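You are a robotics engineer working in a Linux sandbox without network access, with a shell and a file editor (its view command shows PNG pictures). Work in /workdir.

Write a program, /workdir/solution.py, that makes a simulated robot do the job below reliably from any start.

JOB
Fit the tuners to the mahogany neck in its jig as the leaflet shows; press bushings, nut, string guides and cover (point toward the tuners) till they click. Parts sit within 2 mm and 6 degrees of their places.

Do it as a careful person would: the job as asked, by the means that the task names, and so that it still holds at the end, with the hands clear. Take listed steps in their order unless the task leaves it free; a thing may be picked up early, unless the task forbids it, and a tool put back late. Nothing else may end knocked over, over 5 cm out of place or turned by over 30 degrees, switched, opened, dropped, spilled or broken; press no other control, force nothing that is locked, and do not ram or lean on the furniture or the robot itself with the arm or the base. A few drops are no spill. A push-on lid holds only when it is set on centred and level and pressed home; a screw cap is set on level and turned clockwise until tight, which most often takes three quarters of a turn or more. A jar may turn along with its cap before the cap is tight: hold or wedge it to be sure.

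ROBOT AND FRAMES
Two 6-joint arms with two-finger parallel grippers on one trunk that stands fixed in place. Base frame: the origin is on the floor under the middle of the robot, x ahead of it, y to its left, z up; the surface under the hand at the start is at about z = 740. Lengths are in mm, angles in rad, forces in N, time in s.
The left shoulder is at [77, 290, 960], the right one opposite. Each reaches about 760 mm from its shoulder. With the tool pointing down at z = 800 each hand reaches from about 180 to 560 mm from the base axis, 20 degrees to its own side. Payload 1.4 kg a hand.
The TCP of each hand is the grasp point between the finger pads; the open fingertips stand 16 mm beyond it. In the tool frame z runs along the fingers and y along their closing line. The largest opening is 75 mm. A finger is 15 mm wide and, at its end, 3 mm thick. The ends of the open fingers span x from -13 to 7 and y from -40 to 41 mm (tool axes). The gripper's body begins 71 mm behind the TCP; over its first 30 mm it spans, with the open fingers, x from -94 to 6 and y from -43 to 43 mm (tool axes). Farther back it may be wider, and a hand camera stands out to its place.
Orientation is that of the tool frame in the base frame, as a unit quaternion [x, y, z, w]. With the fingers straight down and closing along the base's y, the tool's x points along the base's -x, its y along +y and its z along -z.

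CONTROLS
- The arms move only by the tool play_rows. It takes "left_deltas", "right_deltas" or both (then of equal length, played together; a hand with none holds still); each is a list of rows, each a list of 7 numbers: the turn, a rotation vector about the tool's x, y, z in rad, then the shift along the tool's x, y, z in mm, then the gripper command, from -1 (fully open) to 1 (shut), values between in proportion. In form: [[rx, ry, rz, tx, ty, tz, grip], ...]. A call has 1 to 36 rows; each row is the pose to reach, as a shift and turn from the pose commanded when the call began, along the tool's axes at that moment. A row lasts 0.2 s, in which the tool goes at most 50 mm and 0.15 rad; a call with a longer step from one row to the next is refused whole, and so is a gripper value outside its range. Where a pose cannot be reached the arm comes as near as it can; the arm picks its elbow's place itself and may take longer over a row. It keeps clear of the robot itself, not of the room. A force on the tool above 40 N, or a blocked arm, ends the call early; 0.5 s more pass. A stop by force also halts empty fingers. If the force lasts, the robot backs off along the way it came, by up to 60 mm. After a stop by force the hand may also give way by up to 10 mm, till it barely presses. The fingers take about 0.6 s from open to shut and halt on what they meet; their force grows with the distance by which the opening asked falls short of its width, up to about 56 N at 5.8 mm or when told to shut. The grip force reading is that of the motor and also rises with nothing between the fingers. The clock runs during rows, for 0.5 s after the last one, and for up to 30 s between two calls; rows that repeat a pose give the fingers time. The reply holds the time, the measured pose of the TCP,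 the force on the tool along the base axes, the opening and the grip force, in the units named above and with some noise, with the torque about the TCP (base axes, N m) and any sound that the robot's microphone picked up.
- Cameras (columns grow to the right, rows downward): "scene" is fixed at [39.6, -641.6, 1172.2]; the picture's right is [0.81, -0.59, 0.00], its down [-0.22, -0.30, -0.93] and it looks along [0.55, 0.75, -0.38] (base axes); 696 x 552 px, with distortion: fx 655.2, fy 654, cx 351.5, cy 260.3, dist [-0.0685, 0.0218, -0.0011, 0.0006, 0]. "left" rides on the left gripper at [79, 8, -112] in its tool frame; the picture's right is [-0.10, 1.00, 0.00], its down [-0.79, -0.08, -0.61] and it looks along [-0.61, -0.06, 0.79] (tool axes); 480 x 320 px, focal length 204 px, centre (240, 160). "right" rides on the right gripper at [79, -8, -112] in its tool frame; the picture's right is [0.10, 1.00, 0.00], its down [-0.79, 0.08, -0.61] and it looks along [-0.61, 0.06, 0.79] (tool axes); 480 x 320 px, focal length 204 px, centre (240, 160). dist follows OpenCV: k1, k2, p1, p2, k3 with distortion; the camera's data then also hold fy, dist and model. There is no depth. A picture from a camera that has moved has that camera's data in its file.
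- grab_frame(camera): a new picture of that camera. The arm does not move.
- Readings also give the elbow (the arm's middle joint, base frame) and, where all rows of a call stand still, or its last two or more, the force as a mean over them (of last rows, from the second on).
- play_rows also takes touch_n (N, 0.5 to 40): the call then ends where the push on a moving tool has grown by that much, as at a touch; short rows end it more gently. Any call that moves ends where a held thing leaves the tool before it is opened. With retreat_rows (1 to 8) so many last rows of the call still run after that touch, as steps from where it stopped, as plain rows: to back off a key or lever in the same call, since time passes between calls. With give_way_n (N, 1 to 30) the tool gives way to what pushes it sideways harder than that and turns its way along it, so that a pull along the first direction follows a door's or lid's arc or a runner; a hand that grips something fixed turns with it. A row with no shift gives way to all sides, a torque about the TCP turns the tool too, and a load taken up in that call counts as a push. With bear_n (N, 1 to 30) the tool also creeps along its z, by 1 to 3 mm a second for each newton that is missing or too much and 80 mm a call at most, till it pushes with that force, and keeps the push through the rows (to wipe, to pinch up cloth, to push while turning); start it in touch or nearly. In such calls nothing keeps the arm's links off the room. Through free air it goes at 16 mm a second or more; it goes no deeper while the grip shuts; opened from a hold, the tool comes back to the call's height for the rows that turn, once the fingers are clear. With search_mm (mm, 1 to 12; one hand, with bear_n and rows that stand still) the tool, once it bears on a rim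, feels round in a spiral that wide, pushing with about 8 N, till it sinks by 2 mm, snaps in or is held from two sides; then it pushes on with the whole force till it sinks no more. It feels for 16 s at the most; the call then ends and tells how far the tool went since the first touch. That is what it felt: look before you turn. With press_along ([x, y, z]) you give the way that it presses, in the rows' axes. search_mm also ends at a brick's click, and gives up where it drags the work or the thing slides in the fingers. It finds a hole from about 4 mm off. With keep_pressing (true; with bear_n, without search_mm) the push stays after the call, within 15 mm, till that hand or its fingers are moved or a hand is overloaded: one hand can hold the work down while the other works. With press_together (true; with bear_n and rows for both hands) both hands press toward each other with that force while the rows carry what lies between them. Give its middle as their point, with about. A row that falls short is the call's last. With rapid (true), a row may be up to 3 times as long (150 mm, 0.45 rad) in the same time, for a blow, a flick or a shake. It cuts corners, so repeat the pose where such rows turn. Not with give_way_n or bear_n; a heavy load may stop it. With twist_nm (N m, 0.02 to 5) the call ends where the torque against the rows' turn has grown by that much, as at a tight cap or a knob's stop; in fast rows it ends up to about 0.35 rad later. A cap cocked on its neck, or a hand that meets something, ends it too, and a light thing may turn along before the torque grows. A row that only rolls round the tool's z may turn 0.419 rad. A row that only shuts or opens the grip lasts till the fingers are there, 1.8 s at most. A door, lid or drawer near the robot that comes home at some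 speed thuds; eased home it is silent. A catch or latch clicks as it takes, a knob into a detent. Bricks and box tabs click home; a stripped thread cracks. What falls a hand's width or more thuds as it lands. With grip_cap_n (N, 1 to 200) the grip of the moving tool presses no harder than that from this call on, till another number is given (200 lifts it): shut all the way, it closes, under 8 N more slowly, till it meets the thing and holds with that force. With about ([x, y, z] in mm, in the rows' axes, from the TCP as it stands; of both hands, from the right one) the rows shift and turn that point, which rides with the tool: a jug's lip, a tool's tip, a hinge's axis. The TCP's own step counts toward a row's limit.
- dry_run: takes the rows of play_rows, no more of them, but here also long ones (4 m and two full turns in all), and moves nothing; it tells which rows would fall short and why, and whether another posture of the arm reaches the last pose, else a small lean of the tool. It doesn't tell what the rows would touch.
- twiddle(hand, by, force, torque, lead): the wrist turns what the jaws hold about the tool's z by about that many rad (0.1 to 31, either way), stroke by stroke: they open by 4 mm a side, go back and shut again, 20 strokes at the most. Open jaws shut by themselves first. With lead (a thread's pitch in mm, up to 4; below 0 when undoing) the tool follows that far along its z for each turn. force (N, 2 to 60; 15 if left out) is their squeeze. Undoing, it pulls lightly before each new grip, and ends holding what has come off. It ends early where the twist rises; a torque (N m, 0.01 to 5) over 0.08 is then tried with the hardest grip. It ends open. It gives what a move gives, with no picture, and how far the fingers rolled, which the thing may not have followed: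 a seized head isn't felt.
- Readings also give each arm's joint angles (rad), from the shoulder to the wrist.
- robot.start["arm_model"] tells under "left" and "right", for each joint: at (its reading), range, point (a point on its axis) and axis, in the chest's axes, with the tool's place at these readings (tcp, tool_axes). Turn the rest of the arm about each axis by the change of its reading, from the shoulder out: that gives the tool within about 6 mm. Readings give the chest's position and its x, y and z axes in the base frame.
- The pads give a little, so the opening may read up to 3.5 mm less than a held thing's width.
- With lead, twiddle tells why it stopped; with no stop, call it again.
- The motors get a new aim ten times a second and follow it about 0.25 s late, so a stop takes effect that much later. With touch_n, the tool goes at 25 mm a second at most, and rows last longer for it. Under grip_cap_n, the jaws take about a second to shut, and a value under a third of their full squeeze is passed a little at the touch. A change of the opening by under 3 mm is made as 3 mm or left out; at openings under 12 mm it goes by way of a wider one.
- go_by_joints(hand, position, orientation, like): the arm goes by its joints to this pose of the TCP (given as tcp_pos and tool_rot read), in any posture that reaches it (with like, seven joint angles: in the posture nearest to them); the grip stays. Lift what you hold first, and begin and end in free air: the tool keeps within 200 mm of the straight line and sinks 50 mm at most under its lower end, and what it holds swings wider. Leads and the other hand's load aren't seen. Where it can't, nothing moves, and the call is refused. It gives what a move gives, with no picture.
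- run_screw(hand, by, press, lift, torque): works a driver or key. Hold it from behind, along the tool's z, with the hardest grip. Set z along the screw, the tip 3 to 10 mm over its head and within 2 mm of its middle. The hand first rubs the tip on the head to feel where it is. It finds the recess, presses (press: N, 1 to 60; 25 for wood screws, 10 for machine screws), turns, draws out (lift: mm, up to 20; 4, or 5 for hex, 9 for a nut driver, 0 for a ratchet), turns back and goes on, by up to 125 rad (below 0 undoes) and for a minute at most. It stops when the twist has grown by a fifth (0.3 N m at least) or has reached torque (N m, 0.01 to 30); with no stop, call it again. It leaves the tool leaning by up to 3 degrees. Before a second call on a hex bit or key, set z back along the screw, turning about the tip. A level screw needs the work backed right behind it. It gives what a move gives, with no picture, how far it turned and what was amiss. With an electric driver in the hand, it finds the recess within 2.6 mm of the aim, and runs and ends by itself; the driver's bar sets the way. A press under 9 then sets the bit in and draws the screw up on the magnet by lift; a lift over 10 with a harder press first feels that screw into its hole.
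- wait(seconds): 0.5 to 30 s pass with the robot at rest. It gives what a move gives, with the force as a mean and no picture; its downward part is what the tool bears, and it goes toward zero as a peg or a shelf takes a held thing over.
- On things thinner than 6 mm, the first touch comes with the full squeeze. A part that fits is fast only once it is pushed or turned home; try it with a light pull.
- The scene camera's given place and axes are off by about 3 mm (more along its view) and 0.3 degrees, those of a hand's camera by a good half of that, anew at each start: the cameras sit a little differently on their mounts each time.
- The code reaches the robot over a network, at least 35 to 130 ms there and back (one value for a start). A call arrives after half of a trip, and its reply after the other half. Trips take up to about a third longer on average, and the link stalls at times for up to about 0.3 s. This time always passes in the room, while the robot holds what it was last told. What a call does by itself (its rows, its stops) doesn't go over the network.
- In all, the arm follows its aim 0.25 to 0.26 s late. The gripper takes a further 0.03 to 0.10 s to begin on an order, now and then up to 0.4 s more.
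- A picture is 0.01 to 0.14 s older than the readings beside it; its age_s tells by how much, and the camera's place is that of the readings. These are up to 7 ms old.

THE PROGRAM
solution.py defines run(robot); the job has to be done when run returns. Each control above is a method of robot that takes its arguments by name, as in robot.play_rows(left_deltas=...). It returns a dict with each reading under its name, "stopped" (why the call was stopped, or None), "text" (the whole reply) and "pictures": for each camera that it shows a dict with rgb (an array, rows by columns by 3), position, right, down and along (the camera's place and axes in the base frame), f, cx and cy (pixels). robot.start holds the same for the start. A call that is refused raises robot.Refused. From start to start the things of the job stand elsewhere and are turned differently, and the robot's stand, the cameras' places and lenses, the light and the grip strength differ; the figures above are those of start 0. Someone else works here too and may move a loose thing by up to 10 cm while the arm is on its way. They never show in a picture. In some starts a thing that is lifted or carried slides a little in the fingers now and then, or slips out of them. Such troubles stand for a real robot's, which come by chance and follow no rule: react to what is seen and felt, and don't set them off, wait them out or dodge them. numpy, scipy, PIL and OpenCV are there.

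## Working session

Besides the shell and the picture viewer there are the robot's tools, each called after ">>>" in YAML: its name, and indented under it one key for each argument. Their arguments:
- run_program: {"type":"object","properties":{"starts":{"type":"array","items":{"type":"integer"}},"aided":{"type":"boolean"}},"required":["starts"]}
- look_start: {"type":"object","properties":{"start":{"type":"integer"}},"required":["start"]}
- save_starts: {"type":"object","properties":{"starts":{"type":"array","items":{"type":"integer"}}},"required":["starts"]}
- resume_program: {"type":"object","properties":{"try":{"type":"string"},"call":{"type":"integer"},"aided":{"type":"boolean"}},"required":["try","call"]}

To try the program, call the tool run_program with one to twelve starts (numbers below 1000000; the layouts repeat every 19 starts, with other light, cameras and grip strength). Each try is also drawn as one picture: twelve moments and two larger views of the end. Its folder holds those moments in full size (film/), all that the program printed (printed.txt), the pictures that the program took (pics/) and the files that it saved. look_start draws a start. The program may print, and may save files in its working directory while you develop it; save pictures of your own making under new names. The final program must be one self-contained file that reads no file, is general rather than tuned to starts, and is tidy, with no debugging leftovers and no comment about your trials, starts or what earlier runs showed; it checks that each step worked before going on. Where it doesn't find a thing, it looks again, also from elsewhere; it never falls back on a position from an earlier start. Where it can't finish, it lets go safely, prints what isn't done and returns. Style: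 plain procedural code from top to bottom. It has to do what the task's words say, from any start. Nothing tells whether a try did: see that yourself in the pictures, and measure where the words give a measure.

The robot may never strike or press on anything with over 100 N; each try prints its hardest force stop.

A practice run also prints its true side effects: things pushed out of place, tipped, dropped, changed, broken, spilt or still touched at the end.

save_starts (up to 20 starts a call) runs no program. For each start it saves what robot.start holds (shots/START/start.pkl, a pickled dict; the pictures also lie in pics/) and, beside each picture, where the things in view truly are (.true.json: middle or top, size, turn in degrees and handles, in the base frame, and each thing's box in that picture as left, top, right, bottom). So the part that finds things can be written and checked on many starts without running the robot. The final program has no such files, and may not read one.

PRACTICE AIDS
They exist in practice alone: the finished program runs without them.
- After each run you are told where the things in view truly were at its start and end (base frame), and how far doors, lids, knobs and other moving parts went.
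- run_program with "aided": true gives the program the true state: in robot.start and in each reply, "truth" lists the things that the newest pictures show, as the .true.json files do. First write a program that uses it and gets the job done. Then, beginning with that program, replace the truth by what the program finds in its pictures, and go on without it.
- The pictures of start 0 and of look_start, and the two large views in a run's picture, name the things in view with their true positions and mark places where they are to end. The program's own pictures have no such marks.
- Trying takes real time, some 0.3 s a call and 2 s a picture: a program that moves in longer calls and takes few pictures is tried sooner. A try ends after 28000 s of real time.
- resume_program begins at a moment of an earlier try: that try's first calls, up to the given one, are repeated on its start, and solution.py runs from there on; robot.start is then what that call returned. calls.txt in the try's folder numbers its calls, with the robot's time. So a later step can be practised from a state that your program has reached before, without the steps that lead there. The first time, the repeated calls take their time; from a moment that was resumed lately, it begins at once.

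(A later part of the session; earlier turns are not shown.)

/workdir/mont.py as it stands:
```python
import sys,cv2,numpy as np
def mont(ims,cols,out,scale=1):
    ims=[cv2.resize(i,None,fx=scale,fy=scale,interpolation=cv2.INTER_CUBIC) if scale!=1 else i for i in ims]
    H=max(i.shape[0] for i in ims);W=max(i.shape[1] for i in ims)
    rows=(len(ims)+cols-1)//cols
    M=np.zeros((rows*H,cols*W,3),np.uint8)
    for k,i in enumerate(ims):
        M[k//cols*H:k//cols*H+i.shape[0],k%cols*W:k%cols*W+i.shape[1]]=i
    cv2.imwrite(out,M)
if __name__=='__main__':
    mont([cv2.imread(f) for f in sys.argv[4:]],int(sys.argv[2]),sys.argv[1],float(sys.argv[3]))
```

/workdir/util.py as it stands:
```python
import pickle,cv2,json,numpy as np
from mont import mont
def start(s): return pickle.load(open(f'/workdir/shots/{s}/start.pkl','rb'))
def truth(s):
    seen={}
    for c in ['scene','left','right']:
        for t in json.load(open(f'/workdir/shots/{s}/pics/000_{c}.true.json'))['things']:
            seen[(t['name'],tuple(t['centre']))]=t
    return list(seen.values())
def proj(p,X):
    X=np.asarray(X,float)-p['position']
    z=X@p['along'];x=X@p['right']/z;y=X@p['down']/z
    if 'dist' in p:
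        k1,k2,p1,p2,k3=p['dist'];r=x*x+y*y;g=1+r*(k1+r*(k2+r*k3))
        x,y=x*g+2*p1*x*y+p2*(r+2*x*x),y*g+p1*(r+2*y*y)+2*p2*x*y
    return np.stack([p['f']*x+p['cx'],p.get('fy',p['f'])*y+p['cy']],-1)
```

```bash
cd /workdir && cat src/z_run.py && cat mk.py && cat lib.py | head -150
```

```text
# ---------------------------------------------------------------- the job

def free_hands():
    """Leaves both hands open and up, setting down any small part that they still hold."""
    for hand, arm in S.arm.items():
        if arm.held and arm.held.kind != "neck":
            rise(hand)
            set_aside(hand)
        if not arm.held:
            if arm.grip > 0.6:
                set_fingers(hand, 22)
            rise(hand)


def accomplish(task, kind, step, *details):
    """Takes a step of the job, and takes it afresh after each setback."""
    for S.setbacks in range(10):
        try:
            free_hands()
            take_stock(kind)
            step(*details)
            checkpoint(task)
            return
        except (Setback, S.robot.Refused) as trouble:
            print(f"{task}: {trouble}")
            note("setback", trouble=trouble)
    raise Setback(f"{task} didn't work out")


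PUSH_FITS = [*(("bushing", (x, y, 8.1)) for x, y in POSTS), ("nut", (0, 103.3, 20)), ("cover", (0, 74, 7.9)),
             *(("guide", (x, y, 7.6)) for x, y in GUIDE_HOLES)]


def do_job():
    if not S.neck_known:
        accomplish("the survey", None, survey)
    if not getattr(S, "mounted", False):
        seat_tuners()
        accomplish("the neck", None, mount_neck)
        neck_is_mounted()
        S.mounted = True
        checkpoint("mounted")
    for kind, place in PUSH_FITS:
        if not part_at(kind, on_neck(*place)):
            accomplish(f"a {kind}", kind, fit_part, kind, place, S.clicks)
    see_neck()
    print("neck", neck_is_down(), neck_offsets(neck_goal()).round(1).tolist())


def run(robot):
    begin(robot)
    work()


def work():
    try:
        do_job()
    except Setback as trouble:
        print(f"Not done: {trouble}")
    for hand in HANDS:
        park(hand)
# mk.py CHECKPOINT|- 'body' : writes an experiment as solution.py
import sys,textwrap
ck=sys.argv[1];body=sys.stdin.read()
open('/workdir/solution.py','w').write('''import os;os.environ['OMP_NUM_THREADS']='1';os.environ['OPENBLAS_NUM_THREADS']='1'
import sys;sys.path.insert(0,'/workdir')
from lib import *
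from rec import Tape,DevStop
def run(robot):
    robot=Tape(robot);t0=time.time()
    try:
        %s
%s
    except (Setback,DevStop) as e: print('STOP',repr(e))
    finally: savelog();print(robot.n,'%%.0fs'%%(time.time()-t0))
'''%("begin(robot)" if ck=='-' else "restore(robot,'/workdir/runs/%s.pkl')"%ck,textwrap.indent(body,' '*8)))
# development: loads the source parts into this namespace
import glob,pickle,sys,time
for f in sorted(glob.glob('/workdir/src/*.py')): exec(compile(open(f).read(),f,'exec'))
from mont import mont
from util import start,truth
np.set_printoptions(precision=2,suppress=True,linewidth=180)
def bgr(v,gamma=1): return np.ascontiguousarray((np.clip(v[:,:,::-1]/255.,0,1)**gamma*255).astype(np.uint8))
def replay(path,each=None):
    D=pickle.load(open(path,'rb'));cur={}
    begin(Record(start=D['start'],grab_frame=lambda camera:{'pictures':{camera:cur['p']}}));expect_bench();V=[];first=True
    for h in HANDS[::-1]:
        cur['p']=D['start']['pictures'][h];v=snap(h);n=nest_in(v)
        try: fit_fingers(h,[(v,S.arm[h].width)])
        except Setback as e: print(e)
        if n is None: print('no nest',h);continue
        if first: S.origin=S.origin+n;v=snap(h);first=False
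        anchor(v);V.append(v);v.tag='start';v.k=-1
    if each: each()
    for k,e in enumerate(D['log']):
        if e['cam']=='scene': continue
        take_readings(e['read']);cur['p']=e['pic'];v=look(e['cam']);v.tag=e['tag'];v.k=k;v.truth=e['truth'];V.append(v)
    return V
def draw(v,pts,col=(0,0,255),im=None,sc=1):
    if im is None: im=cv2.resize(bgr(v.rgb),None,fx=sc,fy=sc,interpolation=cv2.INTER_CUBIC)
    uv,z=project(v.camera,pts)
    for u,w in (uv[z>20]+.5)*sc-.5:
        if abs(u)+abs(w)<1e4: cv2.circle(im,(int(round(u)),int(round(w))),0 if sc<3 else 1,col,-1)
    return im
def markpts():
    F=np.array([S.body[n] for n in BODY_STATE])[S.marks[:,16].astype(int)]
    return np.einsum('nij,nj->ni',F[:,:3,:3],S.marks[:,:3])+F[:,:3,3]
def ortho(V,x0,x1,y0,y1,z,sc,F=np.eye(4),pw=6):
    # picture right = +y, down = +x (so that it is seen from above, unmirrored)
    gy,gx=np.meshgrid(np.arange(y0,y1,1/sc),np.arange(x0,x1,1/sc));P=apply(F,np.stack([gx,gy,gx*0+z],-1).reshape(-1,3)).reshape(gx.shape+(3,));A=0;W=1e-30
    for v in V:
        if v.matches<60: continue
        uv,d=project(v.camera,P);ok=(d>20)&(uv[...,0]>0)&(uv[...,0]<479)&(uv[...,1]>0)&(uv[...,1]<319)
        uv=uv.astype('f4');ok&=cv2.remap(v.mask,uv,None,0)==0
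        w=ok*((v.camera[2,3]-P[...,2])/np.maximum(d,20)**3*1e4)**pw
        A=A+cv2.remap(v.rgb,uv,None,cv2.INTER_CUBIC)*w[...,None];W=W+w
    return A/W[...,None]
def grid(im,x0,y0,sc,step=10):
    for k in range(int(np.ceil(y0/step)),int((y0+im.shape[1]/sc)/step)+1):
        u=int(round((k*step-y0)*sc));cv2.line(im,(u,0),(u,8),(0,255,255));cv2.putText(im,str(k*step),(u-10,20),0,.4,(0,255,255))
        for j in range(int(np.ceil(x0/step)),int((x0+im.shape[0]/sc)/step)+1):
            w=int(round((j*step-x0)*sc));cv2.drawMarker(im,(u,w),(0,255,255),0,3)
            cv2.putText(im,str(j*step),(2,w+4),0,.4,(0,255,255))
    return im
def slim(v): return Record(**{**vars(v),'rgb':v.rgb.astype(np.uint8),'tone':None,'mat':S.arm[v.hand].mat if not hasattr(v,'mat') else v.mat})
def fat(v):
    rgb=v.rgb.astype('f4');l=np.log(rgb+2)
    return Record(**{**vars(v),'rgb':rgb,'tone':np.dstack([l[...,0]-l[...,1],l[...,2]-l[...,1],l[...,1]])-v.mat})
def extra(r): return [l for l in r['text'].split('\n') if not l.startswith(('left_','right_','chest','time_s','left joints','right joints','head pan','truth'))]
def overlay(v,parts,c,half,out=200):
    uv,d=project(v.camera,np.array(c,float));r=half*204/d;k=out/(2*r);A=np.array([[k,0,out/2-.5-k*uv[0]],[0,k,out/2-.5-k*uv[1]]])
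    im=cv2.warpAffine(bgr(v.rgb,.8),A,(out,out),flags=cv2.INTER_CUBIC)
    for p in parts:
        P=visible_edges(S.shapes[p.kind],p.frame[None],v,110)[0][0]
        for u,w in project(v.camera,P)[0]*k+A[:,2]:
            if 0<=u<out-1 and 0<=w<out-1: im[int(w+.5),int(u+.5)]=(255,0,255)
    return im
def mid(p):
    C=np.vstack([b.corners for b in S.shapes[p.kind].solids]);return apply(p.frame,((C.min(0)+C.max(0))/2)[None])[0]
def dg(T): return np.r_[turn_of(T),T[:3,3]]
def tilt(p): return np.degrees(np.arccos(np.clip(p.frame[2,2],-1,1)))
def text(im,t): cv2.putText(im,t,(2,12),0,.42,(0,255,255));return im
LOG=[]
def note(what,**k):
    if not hasattr(S.robot,'n'): return
    def sl(v):
        v=slim(v);v.maps=v.slopes=None;v.rgb=cv2.imencode('.png',v.rgb)[1];v.mask=cv2.imencode('.png',v.mask)[1];return v
    e=dict(what=what,call=S.robot.n,**k)
    if 'view' in e: e['view']=sl(e['view'])
    if 'views' in e: e['views']=[sl(v) for v in e['views']]
    for n in ('part',):
        if n in e and e[n] is not None: e[n]=Record(**vars(e[n]))
    if 'found' in e: e['found']=[Record(**vars(p)) for p in e['found']]
    if what not in('settle','nudge','press'): e['truth']=S.robot.truth;e['body']=dict(S.body)
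    if what not in('settle','nudge','press'):
        with open('notes.pkls','ab') as o: pickle.dump(e,o)
    def f(x):
        if isinstance(x,np.ndarray) and x.shape==(6,): return str(np.r_[x[:3]/DEG,x[3:]].round(1))
        if isinstance(x,Record) and hasattr(x,'kind'): return '<%s %s t%.0f c%.2f e%.2f>'%(x.kind,x.frame[:3,3].round(1),tilt(x),getattr(x,'colour',0),getattr(x,'edges',0))
        if isinstance(x,Record) and hasattr(x,'matches'): return 'm%d/%d'%(x.matches,x.neck_matches)
        if isinstance(x,Record): return ' '.join(f'{a}={f(b)}' for a,b in vars(x).items() if not (isinstance(b,np.ndarray) and b.ndim>1))
        if isinstance(x,list): return ','.join(map(f,x))
        if isinstance(x,float): return '%.2f'%x
        if isinstance(x,np.ndarray): return str(x.round(1))
        return str(x)
    with open('log.txt','a') as o: print(S.robot.n,what,*[f'{a}={f(b)}' for a,b in k.items()],file=o)
def checkpoint(name=None):
    d={k:v for k,v in vars(S).items() if k not in('robot','shapes','grips','obstacles','ground','footing','reply')}
    pickle.dump(d,open(f'ck_{S.robot.n}.pkl','wb'));note('checkpoint',name=name)
def restore(robot,path):
    S.missed_at=None;S.searches=0;S.clicks=0;S.neck_known=True;S.setbacks=0
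    vars(S).update(pickle.load(open(path,'rb')));S.robot=robot;robot.n=int(path.split('_')[-1][:-4]);S.shapes=part_shapes();S.grips=part_grips();S.reply=robot.start
    if len(S.state)==86:
        S.state=np.r_[S.state,np.zeros(6)];P=np.eye(92)*1e-10;P[:86,:86]=S.spread;S.spread=P;S.body['jig']=np.eye(4);S.marks[S.marks[:,16]<0,16]=3
    for a in S.arm.values(): a.load=getattr(a,'load',0.);a.windup=getattr(a,'windup',np.zeros(6))
    for p in S.parts: p.failed=getattr(p,'failed',[]);p.tries=getattr(p,'tries',0);p.lodged=getattr(p,'lodged',False);p.inspected=getattr(p,'inspected',False);p.edges=getattr(p,'edges',1.)
    map_obstacles()
def savelog(): pickle.dump(dict(log=[],origin=S.origin,cradle=getattr(S,'cradle',None)),open('notes.pkl','wb'))
def entries(run,keep=lambda e:True):
    import os
    d='/workdir/runs/'+run if os.path.isdir('/workdir/runs/'+run) else glob.glob(f'/workdir/runs/{run}*')[0]
    f=open(d+'/notes.pkls','rb');S.shapes=getattr(S,'shapes',None) or part_shapes()
    while True:
        try: e=pickle.load(f)
        except EOFError: return
        if not keep(e): continue
        for v in e.get('views',[e['view']] if 'view' in e else []): v.rgb=cv2.imdecode(v.rgb,-1);v.mask=cv2.imdecode(v.mask,-1)
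        yield e
def tru(name,zmin=770):
    r=[]
    for t in S.robot.truth or []:
        p=[v for k,v in t.items() if k.startswith(('middle','centre','center','pos'))]
        if name in t['name'] and p and p[0][2]>zmin: r.append([round(a) for a in p[0]])
    return r
def trf(name,zmin=770): return str([(t['centre'],t.get('tilt'),t.get('foot_top_z')) for t in S.robot.truth or [] if name in t['name'] and t['centre'][2]>zmin])
def presstest(hand,tip,forces,name,eye=None,part=None):
    arm=S.arm[hand]
    start, angles, strain = arm.reading, arm.angles, -jacobian(hand, tip)[5] / STIFFNESS
    command = with_lag(hand, start, angles, arm.lag);c=S.clicks
    for force in forces:
        target = with_lag(hand, start, angles, arm.lag + force * strain)
        reply = play(hand, rows_for(hand, command, straight(command, target, 6) + [target] * 2))
        command=target
        note("ptest",view=look(eye) if eye else snap(hand),part=part,force=force,read=arm.force,moved=twist_between(start @ pose(position=tip), arm.reading @ pose(position=tip)),tr=trf(name))
        if S.clicks>c or reply["stopped"]: break
    if not reply["stopped"]: play(hand, rows_for(hand, command, straight(command, start, 10)))
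    arm.lag=np.zeros(6)
    note("ptest",view=look(eye) if eye else snap(hand),part=part,tr=trf(name))
```

```bash
cd /workdir && python mk.py - <<< 'work()' && cat src/a_base.py src/e_motion.py
```

```text
"""Fits tuners, neck, bushings, nut, cover and string guides as the leaflet shows.

Lengths are in mm and angles in rad. Poses are 4 x 4 matrices in the bench frame: the origin lies
on the floor under the middle of the blue nest, y runs along the jig toward the heel, z is up.
"""
import cv2
import numpy as np
from scipy.spatial.transform import Rotation


class Record:
    """A bundle of named values."""

    def __init__(self, **values):
        vars(self).update(values)


S = Record()  # all that the program knows about the robot and the bench
HANDS = ("left", "right")
SIDE = {"left": 1.0, "right": -1.0}
X, Y, Z = np.eye(3)
DEG = np.pi / 180


class Setback(Exception):
    """A step did not work out and has to be tried afresh."""


# ---------------------------------------------------------------- geometry

def turn(vector):
    return Rotation.from_rotvec(vector).as_matrix()


def turn_of(matrix):
    return Rotation.from_matrix(matrix[..., :3, :3]).as_rotvec()


def pose(rotation=np.eye(3), position=(0, 0, 0)):
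    rotation, position = np.asarray(rotation, float), np.asarray(position, float)
    result = np.zeros(np.broadcast_shapes(rotation.shape[:-2], position.shape[:-1]) + (4, 4))
    result[..., :3, :3], result[..., :3, 3], result[..., 3, 3] = rotation, position, 1
    return result


def inverse(frame):
    return np.linalg.inv(frame)


def apply(frame, points):
    return points @ np.swapaxes(frame[..., :3, :3], -1, -2) + frame[..., None, :3, 3]


def shifted(frame, shift):
    return pose(frame[..., :3, :3], frame[..., :3, 3] + shift)


def twisted(frame, twist, centre=None):
    """The frame turned by twist[:3] about the centre and shifted by twist[3:]."""
    centre = frame[:3, 3] if centre is None else centre
    rotation = turn(twist[:3])
    return pose(rotation @ frame[:3, :3], rotation @ (frame[:3, 3] - centre) + centre + twist[3:])


def twist_between(start, end):
    return np.r_[turn_of(end[:3, :3] @ start[:3, :3].T), end[:3, 3] - start[:3, 3]]


def length(vectors):
    return np.sqrt(np.sum(np.square(vectors), axis=-1))


def unit(vectors):
    return vectors / (length(vectors)[..., None] + 1e-12)


def pointing_down(yaw=0.0, pitch=0.0, roll=0.0):
    """Tool orientation; a positive pitch swings the fingers away from the hand's camera."""
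    return turn(Z * yaw) @ turn(-Y * pitch) @ turn(X * roll) @ np.diag([-1.0, 1, -1])


# ---------------------------------------------------------------- arm model

JOINTS = [0, 1, 3, 4, 5, 6]
LOWER = np.array([-2.583, -1.536, 0.035, -1.536, 0.035, -2.059])
UPPER = np.array([3.019, 2.059, 3.054, 1.536, 3.107, 2.059])
WRIST = np.array([-43.0, 0, -167])
UPPER_ARM, FOREARM, WRIST_LINK, ELBOW_BEND = 264.0, 252.2, 73.5, 0.2402


def joint_angles(hand, tool):
    """Inverse kinematics for tool poses in the base frame; NaN where out of reach."""
    side, rotation = SIDE[hand], tool[..., :3, :3]
    wrist = tool[..., :3, 3] + rotation @ WRIST - [60, 300 * side, 960]
    azimuth = np.arctan2(wrist[..., 1], wrist[..., 0])
    out = np.stack([np.cos(azimuth), np.sin(azimuth), 0 * azimuth], -1)
    across = np.stack([-out[..., 1], out[..., 0], 0 * azimuth], -1)
    fingers = rotation[..., 2]
    dip = np.arctan2(np.sum(fingers * out, -1), fingers[..., 2]) % (2 * np.pi)
    swing = np.pi / 2 + side * np.arcsin(np.clip(np.sum(fingers * across, -1), -1, 1))
    axis = -np.cos(dip)[..., None] * out + np.sin(dip)[..., None] * Z
    roll = np.arctan2(np.sum(axis * rotation[..., 1], -1), -np.sum(axis * rotation[..., 0], -1))
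    radius = np.hypot(wrist[..., 0], wrist[..., 1]) - 20 - WRIST_LINK * np.sin(dip)
    height = wrist[..., 2] - WRIST_LINK * np.cos(dip)
    cosine = (radius**2 + height**2 - UPPER_ARM**2 - FOREARM**2) / (2 * UPPER_ARM * FOREARM)
    bend = np.arccos(np.where(abs(cosine) < 1, cosine, np.nan))
    lift = np.arctan2(radius, height) - np.arctan2(FOREARM * np.sin(bend), UPPER_ARM + FOREARM * np.cos(bend))
    elbow = bend + ELBOW_BEND
    return np.stack([-side * azimuth, lift, elbow, dip - lift - elbow, swing, -side * roll], -1)


def joint_axes(hand, angles):
    """The axis of each joint, a point on each axis, and the tool's pose, in the base frame."""
    model, frame = S.arm[hand].model, np.eye(4)
    axes, points = unit(np.array(model["axis"])[JOINTS]), np.array(model["point"])[JOINTS] + 960 * Z
    for k, rotation in enumerate(turn(axes * (angles - np.array(model["at"])[JOINTS])[:, None])):
        step = pose(rotation, points[k] - rotation @ points[k])
        axes[k], points[k] = frame[:3, :3] @ axes[k], frame[:3, :3] @ points[k] + frame[:3, 3]
        frame = frame @ step
    rest = pose(turn(turn_of(np.transpose(model["tool_axes"]))), model["tcp"] + 960 * Z)
    return axes, points, frame @ rest


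# The readings differ from the truth by joint offsets, sag, backlash, the camera's mount, the arm's
# foot and a remainder that changes with posture. A Kalman filter holds these for both arms, along
# with the errors in the poses of the bodies whose edges serve as landmarks.
REMAINDER = np.array([0.002] * 3 + [0.45] * 3)
ARM_MEAN = np.r_[np.zeros(6), [0.0007, 0.001, 0.009, 0.017], [-0.0026] + [-0.0007] * 5, np.zeros(6),
                 [0, -0.012, 0, 0, 0, 0], np.zeros(6)]
ARM_SPREAD = np.r_[[0.012] * 3 + [0.04] * 3, [0.001, 0.001, 0.006, 0.01], [0.001] * 6,
                   [0.004] * 3 + [2.0] * 3, [0.008] * 3 + [6.0] * 3, REMAINDER]
ARM_STATE = {"left": slice(0, 34), "right": slice(34, 68)}
BODY_STATE = {"strip": slice(68, 74), "board": slice(74, 80), "neck": slice(80, 86), "jig": slice(86, 92)}
STATE_SIZE = 92


def error_modes(hand, reading, angles, slack):
    """How each of the arm's errors turns and shifts the tool, as twists about the read TCP."""
    axes, points, _ = joint_axes(hand, angles)
    rotation, centre = reading[:3, :3], reading[:3, 3]
    joints = np.c_[axes, np.cross(axes, centre - points)].T
    wrist = centre + rotation @ WRIST
    places = np.array([(points[1] + points[2]) / 2, (points[2] + points[3]) / 2, (points[3] + wrist) / 2,
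                       wrist + 20 * rotation[:, 2], centre + rotation @ [-35, 0, -90]])
    weights = -9.81e-3 * np.outer([1.2, 1.0, 0.45, 0.4, 0.7], Z)
    torques = [np.cross(places[k - 1:] - points[k], weights[k - 1:]).sum(0) @ axes[k] for k in range(1, 5)]
    foot = np.eye(6)
    foot[3:, :3] = np.cross(np.eye(3), centre - points[0]).T
    return np.c_[joints, joints[:, 1:5] * torques, joints * slack, np.kron(np.eye(2), rotation), foot, np.eye(6)]


def true_camera(hand, reading, angles, slack):
    """Where the hand's camera is in the bench frame when the arm reads like this."""
    twist = error_modes(hand, reading, angles, slack) @ S.state[ARM_STATE[hand]]
    return shifted(twisted(reading @ S.arm[hand].mount, twist, reading[:3, 3]), -S.origin)


def tool_pose(hand):
    arm = S.arm[hand]
    return true_camera(hand, arm.reading, arm.angles, arm.slack) @ arm.tool_in_camera


def reading_for(hand, tool):
    """What the arm has to read for its tool to be truly at this pose."""
    arm, reading = S.arm[hand], shifted(tool, S.origin)
    for _ in range(3):
        angles = joint_angles(hand, reading)
        angles = np.where(np.isnan(angles), arm.angles, angles)
        slack = np.clip(arm.slack + (angles - arm.angles) / 0.003, -1, 1)
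        reading = reading @ inverse(true_camera(hand, reading, angles, slack) @ arm.tool_in_camera) @ tool
    return reading


def loosen(hand, amount):
    """Forgets this share of the remainder in the arm's error."""
    part = slice(ARM_STATE[hand].stop - 6, ARM_STATE[hand].stop)
    keep = np.sqrt(max(1 - amount, 0))
    S.state[part] *= keep
    S.spread[part] *= keep
    S.spread[:, part] *= keep
    S.spread[part, part] += np.diag(amount * REMAINDER**2)


def take_readings(reply):
    for hand, arm in S.arm.items():
        angles = np.array(reply[hand + "_joint angles"])[JOINTS]
        change = angles - arm.angles
        arm.slack = np.clip(arm.slack + np.where(abs(change) > 0.0015, change, 0) / 0.003, -1, 1)
        if abs(change).max() > 0.0015:
            loosen(hand, 1 - 0.93 * np.exp(-length(change) / 0.3))
        arm.angles = angles
        arm.reading = pose(Rotation.from_quat(reply[hand + "_tool_rot"]).as_matrix(), reply[hand + "_tcp_pos"])
        arm.width = reply[hand + "_grip_width"]
        arm.force = np.array(reply[hand + "_ft_force"])
    S.reply = reply


def forget():
    """Starts the filter afresh."""
    S.state, S.body = np.r_[ARM_MEAN, ARM_MEAN, np.zeros(24)], {}
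    S.spread = np.diag(np.r_[ARM_SPREAD, ARM_SPREAD, np.ones(24)] ** 2)


def begin(robot):
    S.robot, S.arm, S.active, S.origin = robot, {}, None, np.array([440.0, -70, 0])
    S.clicks, S.missed_at, S.searches = 0, None, 0
    S.shapes, S.neck_known = part_shapes(), False
    S.grips = part_grips()
    forget()
    for hand in HANDS:
        side = SIDE[hand]
        along, right = np.array([-0.609, -0.061 * side, 0.791]), np.array([-0.0998 * side, 0.995, 0])
        mount = pose(turn(turn_of(np.c_[right, np.cross(along, right), along])), [79, 8 * side, -112])
        S.arm[hand] = Record(model=robot.start["arm_model"][hand], mount=mount, tool_in_camera=inverse(mount),
                             angles=np.array(robot.start[hand + "_joint angles"])[JOINTS], slack=np.zeros(6),
                             lag=np.zeros(6), windup=np.zeros(6), load=0.0, grip=-1.0, held=None, mat=None, pictures=0)
    take_readings(robot.start)


# ---------------------------------------------------------------- moving the arms

STIFFNESS = np.array([80, 80, 80, 10, 10, 10]) * 1e3  # of the joints, in N mm a rad
PARKED = {"left": pose(pointing_down(0.6), (250, 500, 930)), "right": pose(pointing_down(-0.6), (250, -520, 930))}


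def other(hand):
    return HANDS[hand == "left"]


def reach_cost(hand, tools):
    """How awkward these tool poses are for the arm; infinite where it can't take them."""
    angles = joint_angles(hand, shifted(tools, S.origin))
    offsets = S.state[ARM_STATE[hand]][:6]
    room = np.minimum(angles - offsets - LOWER, UPPER - angles + offsets).min(-1)
    cost = 5 * np.maximum(1.55 - angles[..., 2], 0) ** 2 + 12 * np.maximum(0.3 - room, 0) ** 2
    return np.where((room > 0.06) & (angles[..., 2] > 0.62), cost, np.inf)


def with_lag(hand, reading, angles, lag):
    """The command that lies ahead of a reading by these joint angles, and by those that bear the load."""
    axes, points, frame = joint_axes(hand, angles)
    strain = np.cross(axes, reading[:3, 3] - points)[:, 2] * S.arm[hand].load / STIFFNESS
    return joint_axes(hand, angles + lag + strain)[2] @ inverse(frame) @ reading


def rows_for(hand, start, commands):
    steps = inverse(start) @ np.array(commands)
    turns = turn_of(steps)
    for before, vector in zip(turns, turns[1:]):
        if length(vector - before) > np.pi:
            vector -= 2 * np.pi * unit(vector)
    return np.c_[turns, steps[:, :3, 3], np.full(len(steps), S.arm[hand].grip)].tolist()


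def play(hand, rows, **options):
    """Plays rows, counts the clicks that are heard, and notices when a part leaves the fingers."""
    reply = S.robot.play_rows(**{hand + "_deltas": rows}, **options)
    take_readings(reply)
    S.clicks += any(sound in line for line in reply["text"].splitlines() if "heard" in line for sound in ("snap", "click"))
    if reply["stopped"]:
        S.arm[hand].lag, S.arm[hand].windup = np.zeros(6), np.zeros(6)
    for each in HANDS:
        check_grip(each)
    return reply


def check_grip(hand):
    arm = S.arm[hand]
    if arm.held and not max(arm.held.width - 4.5, 2.5) < arm.width < arm.held.width + 2.5:
        note("lost", width=arm.width, at=tool_pose(hand)[:3, 3])
        kind, arm.held, S.missed_at = arm.held.kind, None, tool_pose(hand)[:3, 3]
        raise Setback(f"the {kind} isn't in the fingers as it should be")


def friction_band(angles):
    """How far each joint trails its command while it turns; the shoulder's friction grows with its load."""
    spread = UPPER_ARM * np.sin(angles[1]) + FOREARM * np.sin(angles[1] + angles[2] - ELBOW_BEND)
    return np.array([0.004, 0.004 + 2.4e-5 * spread, 0.0085, 0.0065, 0.006, 0.005])


def follow(hand, readings, **options):
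    """Leads the arm through these readings, allowing for the friction in its joints.

    arm.lag tells where each joint's command stands in the band within which the joint sticks,
    and arm.windup how far it has gone beyond that while the tool was held up.
    """
    arm = S.arm[hand]
    path = joint_angles(hand, np.array([arm.reading, *readings]))
    path = np.where(np.isnan(path), arm.angles, path)
    start, commands = with_lag(hand, arm.reading, path[0], arm.lag + arm.windup), []
    for reading, before, angles in zip(readings, path, path[1:]):
        pull = np.clip(abs(angles - before) / 0.001 - 0.3, 0, 1)
        arm.lag = arm.lag + pull * (np.sign(angles - before) * friction_band(angles) - arm.lag)
        commands.append(with_lag(hand, reading, angles, arm.lag))
    arm.windup = np.zeros(6)
    return play(hand, rows_for(hand, start, commands), **options)


def jacobian(hand, point):
    """The twist about a point of the tool that each joint makes."""
    arm = S.arm[hand]
    axes, points, _ = joint_axes(hand, arm.angles)
    lever = (arm.reading @ np.r_[point, 1])[:3] - points
    return np.c_[axes, np.cross(axes, lever)].T


def nudge(hand, tool, point=12 * Z, stiffness=70.0, pace=3.0, **options):
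    """A small move that brings a point of the tool to its place, at the cost of a slight turn.

    Turning a joint backward is unsure, so joints that would have to are left out where others can do the job.
    """
    arm, now = S.arm[hand], tool_pose(hand)
    miss = twist_between(now @ pose(position=point), tool @ pose(position=point))
    weights = np.r_[np.broadcast_to(stiffness, 3), 1, 1, 1]
    slopes, band = jacobian(hand, point) * weights[:, None], friction_band(arm.angles)
    best = (np.inf, None)
    for used in np.ndindex((2,) * 6):
        active = slopes * used
        step = np.linalg.solve(active.T @ active + 400 * np.eye(6), active.T @ (weights * miss))
        doubt = (0.14 * abs(np.sign(step) * band - arm.lag) + 0.0003) * used
        cost = np.sum((weights * miss - active @ step) ** 2) + np.sum((slopes * doubt) ** 2) + 400 * step @ step
        best = min(best, (cost, step), key=lambda option: option[0])
    step, start, angles = best[1], arm.reading, arm.angles
    edge = np.where(step != 0, np.sign(step) * band, arm.lag)
    lag = arm.lag + 0.8 * (edge - arm.lag)
    count, unwound = int(length(miss[3:]) / pace) + 1, arm.windup * (miss[5] > 0.5)
    commands = [with_lag(hand, start, angles, lag + step * (k + 1) / count) for k in range(count)]
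    reply = play(hand, rows_for(hand, with_lag(hand, start, angles, arm.lag + unwound), commands), **options)
    moved = arm.angles - angles
    note("nudge", ask=(step * 1e3).round().astype(int).tolist(), cmd=((lag + step - arm.lag - unwound) * 1e3).round().astype(int).tolist(), got=(moved * 1e3).round().astype(int).tolist())
    if not reply["stopped"]:
        ahead = lag + step - moved
        arm.lag = np.where((moved * step > 0) & (abs(moved) > 0.0015), edge, np.clip(ahead, -band, band))
        held_up = slopes[5] @ (moved - step) > min(1.0, -0.6 * miss[5]) and miss[5] < -0.5
        arm.windup = (arm.windup - unwound + ahead - arm.lag) * held_up
    return reply


def press(hand, point, forces):
    """Pushes straight down through a point of the tool, harder each time, until something clicks.

    Each joint is wound up by just the torque that it has to bear, so that the soft wrist doesn't fold.
    """
    arm = S.arm[hand]
    start, angles, strain = arm.reading, arm.angles, -jacobian(hand, point)[5] / STIFFNESS
    command, clicks = with_lag(hand, start, angles, arm.lag + arm.windup), S.clicks
    for force in forces:
        target = with_lag(hand, start, angles, arm.lag + force * strain)
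        reply = play(hand, rows_for(hand, command, straight(command, target, 6) + [target] * 2))
        command = target
        note("press", force=force, read=arm.force, moved=twist_between(start @ pose(position=point), arm.reading @ pose(position=point)))
        if S.clicks > clicks or reply["stopped"]:
            break
    if not reply["stopped"]:
        play(hand, rows_for(hand, command, straight(command, start, 10)))
    arm.lag, arm.windup = np.zeros(6), np.zeros(6)


def bear(hand, load):
    """Winds the joints up to carry this weight."""
    arm = S.arm[hand]
    before = with_lag(hand, arm.reading, arm.angles, arm.lag)
    arm.load = load
    play(hand, rows_for(hand, before, straight(before, with_lag(hand, arm.reading, arm.angles, arm.lag), 3)))


def straight(start, end, pace):
    twist = twist_between(start, end)
    count = int(max(length(twist[3:]) / pace, length(twist[:3]) / min(0.1, pace / 100))) + 1
    return [twisted(start, twist * k / count) for k in range(1, count + 1)]


def glide(hand, tool, pace=20.0, **options):
    """Moves the tool straight to a pose, at so many mm a row."""
    readings = straight(S.arm[hand].reading, reading_for(hand, tool), pace)
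    for first in range(0, len(readings), 36):
        reply = follow(hand, readings[first:first + 36], **options)
        if reply["stopped"]:
            break
    return reply


def miss_of(hand, tool, point=12 * Z):
    """How far a point of the tool is from where it would be in this pose."""
    return (tool @ np.r_[point, 1] - tool_pose(hand) @ np.r_[point, 1])[:3]


def settle(hand, tool, across=0.8, along=1.0, tries=3, point=12 * Z, **options):
    """Nudges the tool until its point is so near its place, sideways and in height."""
    for _ in range(tries):
        miss = miss_of(hand, tool, point)
        if length(miss[:2]) < across and abs(miss[2]) < along:
            return True
        stopped = nudge(hand, tool, point, **options)["stopped"]
        note("settle", miss=miss_of(hand, tool, point), across=across, q3=S.arm[hand].angles[2])
        if stopped:
            break
    miss = miss_of(hand, tool, point)
    return length(miss[:2]) < across and abs(miss[2]) < along


def clear_height():
    """The height at which the tool, with what it holds, passes over all that is on the bench."""
    kinds = [arm.held.kind for arm in S.arm.values() if arm.held]
    return 895.0 if "neck" in kinds else 838.0 if kinds and not kinds[0].endswith("tuner") else 850.0


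def rise(hand):
    """Lifts the tool, drawing it toward the shoulder where the arm is too short."""
    tool = tool_pose(hand)
    if tool[2, 3] < clear_height() - 8:
        glide(hand, above(hand, tool, clear_height()))


def above(hand, tool, height):
    """The nearest pose at this height over a tool pose that the arm can take."""
    inward = unit((np.array([60, 300 * SIDE[hand], 0]) - S.origin - tool[:3, 3]) * [1, 1, 0])
    lifted = shifted(tool, Z * max(height - tool[2, 3], 0))
    options = np.array([twisted(lifted, np.r_[np.cross(Z, inward) * lean, inward * back])
                        for back in (0, 10, 25, 50) for lean in (0, 0.1, 0.2, 0.35)])
    return options[np.argmin(np.minimum(reach_cost(hand, options), 50) + 0.3 * np.arange(len(options)))]


def sweep(hand, tool, pace=30.0):
    """Swings the arm through free air by its joints, never lower than on a straight line."""
    arm, goal = S.arm[hand], reading_for(hand, tool)
    start, end = arm.angles, joint_angles(hand, goal)
    if np.isnan(end).any():
        raise Setback(f"a place is out of the {hand} arm's reach")
    shares = np.linspace(0, 1, 41)
    path = np.array([joint_axes(hand, start + share * (end - start))[2] for share in shares])
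    misfit = twist_between(path[0], arm.reading), twist_between(path[-1], goal)
    path = np.array([twisted(step, (1 - share) * misfit[0] + share * misfit[1]) for step, share in zip(path, shares)])
    path[:, 2, 3] = np.maximum(path[:, 2, 3], np.linspace(path[0, 2, 3], path[-1, 2, 3], 41))
    effort = np.maximum(length(np.diff(path[:, :3, 3], axis=0)) / pace, length(turn_of(inverse(path[:-1]) @ path[1:])) / (pace / 260))
    effort = np.r_[0, np.cumsum(effort + 1e-9)]
    count = int(effort[-1]) + 1
    places = np.interp(np.arange(1, count + 1) * effort[-1] / count, effort, np.arange(41))
    readings = [twisted(path[k], (place - k) * twist_between(path[k], path[k + 1]))
                for place, k in zip(places, np.minimum(places.astype(int), 39))]
    for first in range(0, count, 24):
        if follow(hand, readings[first:first + 24])["stopped"]:
            raise Setback(f"the {hand} arm was stopped on its way")


def park(hand):
    if length(S.arm[hand].reading[:3, 3] - PARKED[hand][:3, 3]) > 60 and not S.arm[hand].held:
        rise(hand)
        sweep(hand, shifted(PARKED[hand], -S.origin))


def travel(hand, tool, pace=30.0):
    """Takes the tool up, across and down to a pose, with the other arm out of the way."""
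    park(other(hand))
    S.active = hand
    rise(hand)
    sweep(hand, above(hand, tool, clear_height()), pace)
    for _ in range(2):
        if length(miss_of(hand, tool)) > 5 and glide(hand, tool, pace * 2 / 3)["stopped"]:
            raise Setback(f"the {hand} hand was stopped")
    if length(miss_of(hand, tool)) > 10:
        raise Setback(f"the {hand} hand didn't get to its place")


def can_reach(hand, tools):
    """Asks the robot whether the arm gets through these poses without meeting the robot's body."""
    arm, readings = S.arm[hand], [reading_for(hand, tool) for tool in tools]
    end = joint_angles(hand, readings[0])
    if np.isnan(end).any():
        return False
    park(other(hand))
    way = np.array([joint_axes(hand, angles)[2] for angles in np.linspace(arm.angles, end, 6)[1:-1]])
    way[:, 2, 3] = np.maximum(way[:, 2, 3], np.linspace(arm.reading[2, 3], readings[0][2, 3], 6)[1:-1])
    reply = S.robot.dry_run(**{hand + "_deltas": rows_for(hand, arm.reading, [*way, *readings])})
    return "fall short" not in reply["text"]


def set_fingers(hand, width, **options):
    """Opens or shuts the fingers to a width; 0 shuts them with force."""
    S.arm[hand].grip = float(np.clip(1 - width / 37.5, -1, 1))
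    return play(hand, [[0, 0, 0, 0, 0, 0, S.arm[hand].grip]] * 2, **options)


def viewpoint(hand, target, distance, yaw=None, steepness=18 * DEG):
    """A tool pose from which the camera sees the target from this far, well ahead of the fingers."""
    outward = target + S.origin - [60, 300 * SIDE[hand], 0]
    wanted = np.arctan2(outward[1], outward[0]) if yaw is None else yaw
    options, costs = [], []
    for swing in np.arange(-90, 91, 15) * DEG:
        for pitch in np.arange(-20, 41, 10) * DEG:
            rotation = pointing_down(wanted + swing, pitch)
            sight = rotation @ [-np.sin(steepness), 0, np.cos(steepness)]
            options.append(pose(rotation, target - distance * sight - rotation @ S.arm[hand].mount[:3, 3]))
            costs.append(abs(swing) + 2 * abs(pitch))
    options = np.array(options)
    options[:, 2, 3] = np.maximum(options[:, 2, 3], 825)
    nearness = np.maximum(170 - (options @ S.arm[hand].mount)[:, 0, 3] - S.origin[0], 0) / 20
    costs = costs + reach_cost(hand, options) + nearness
    return options[np.argmin(costs)], np.min(costs)
```

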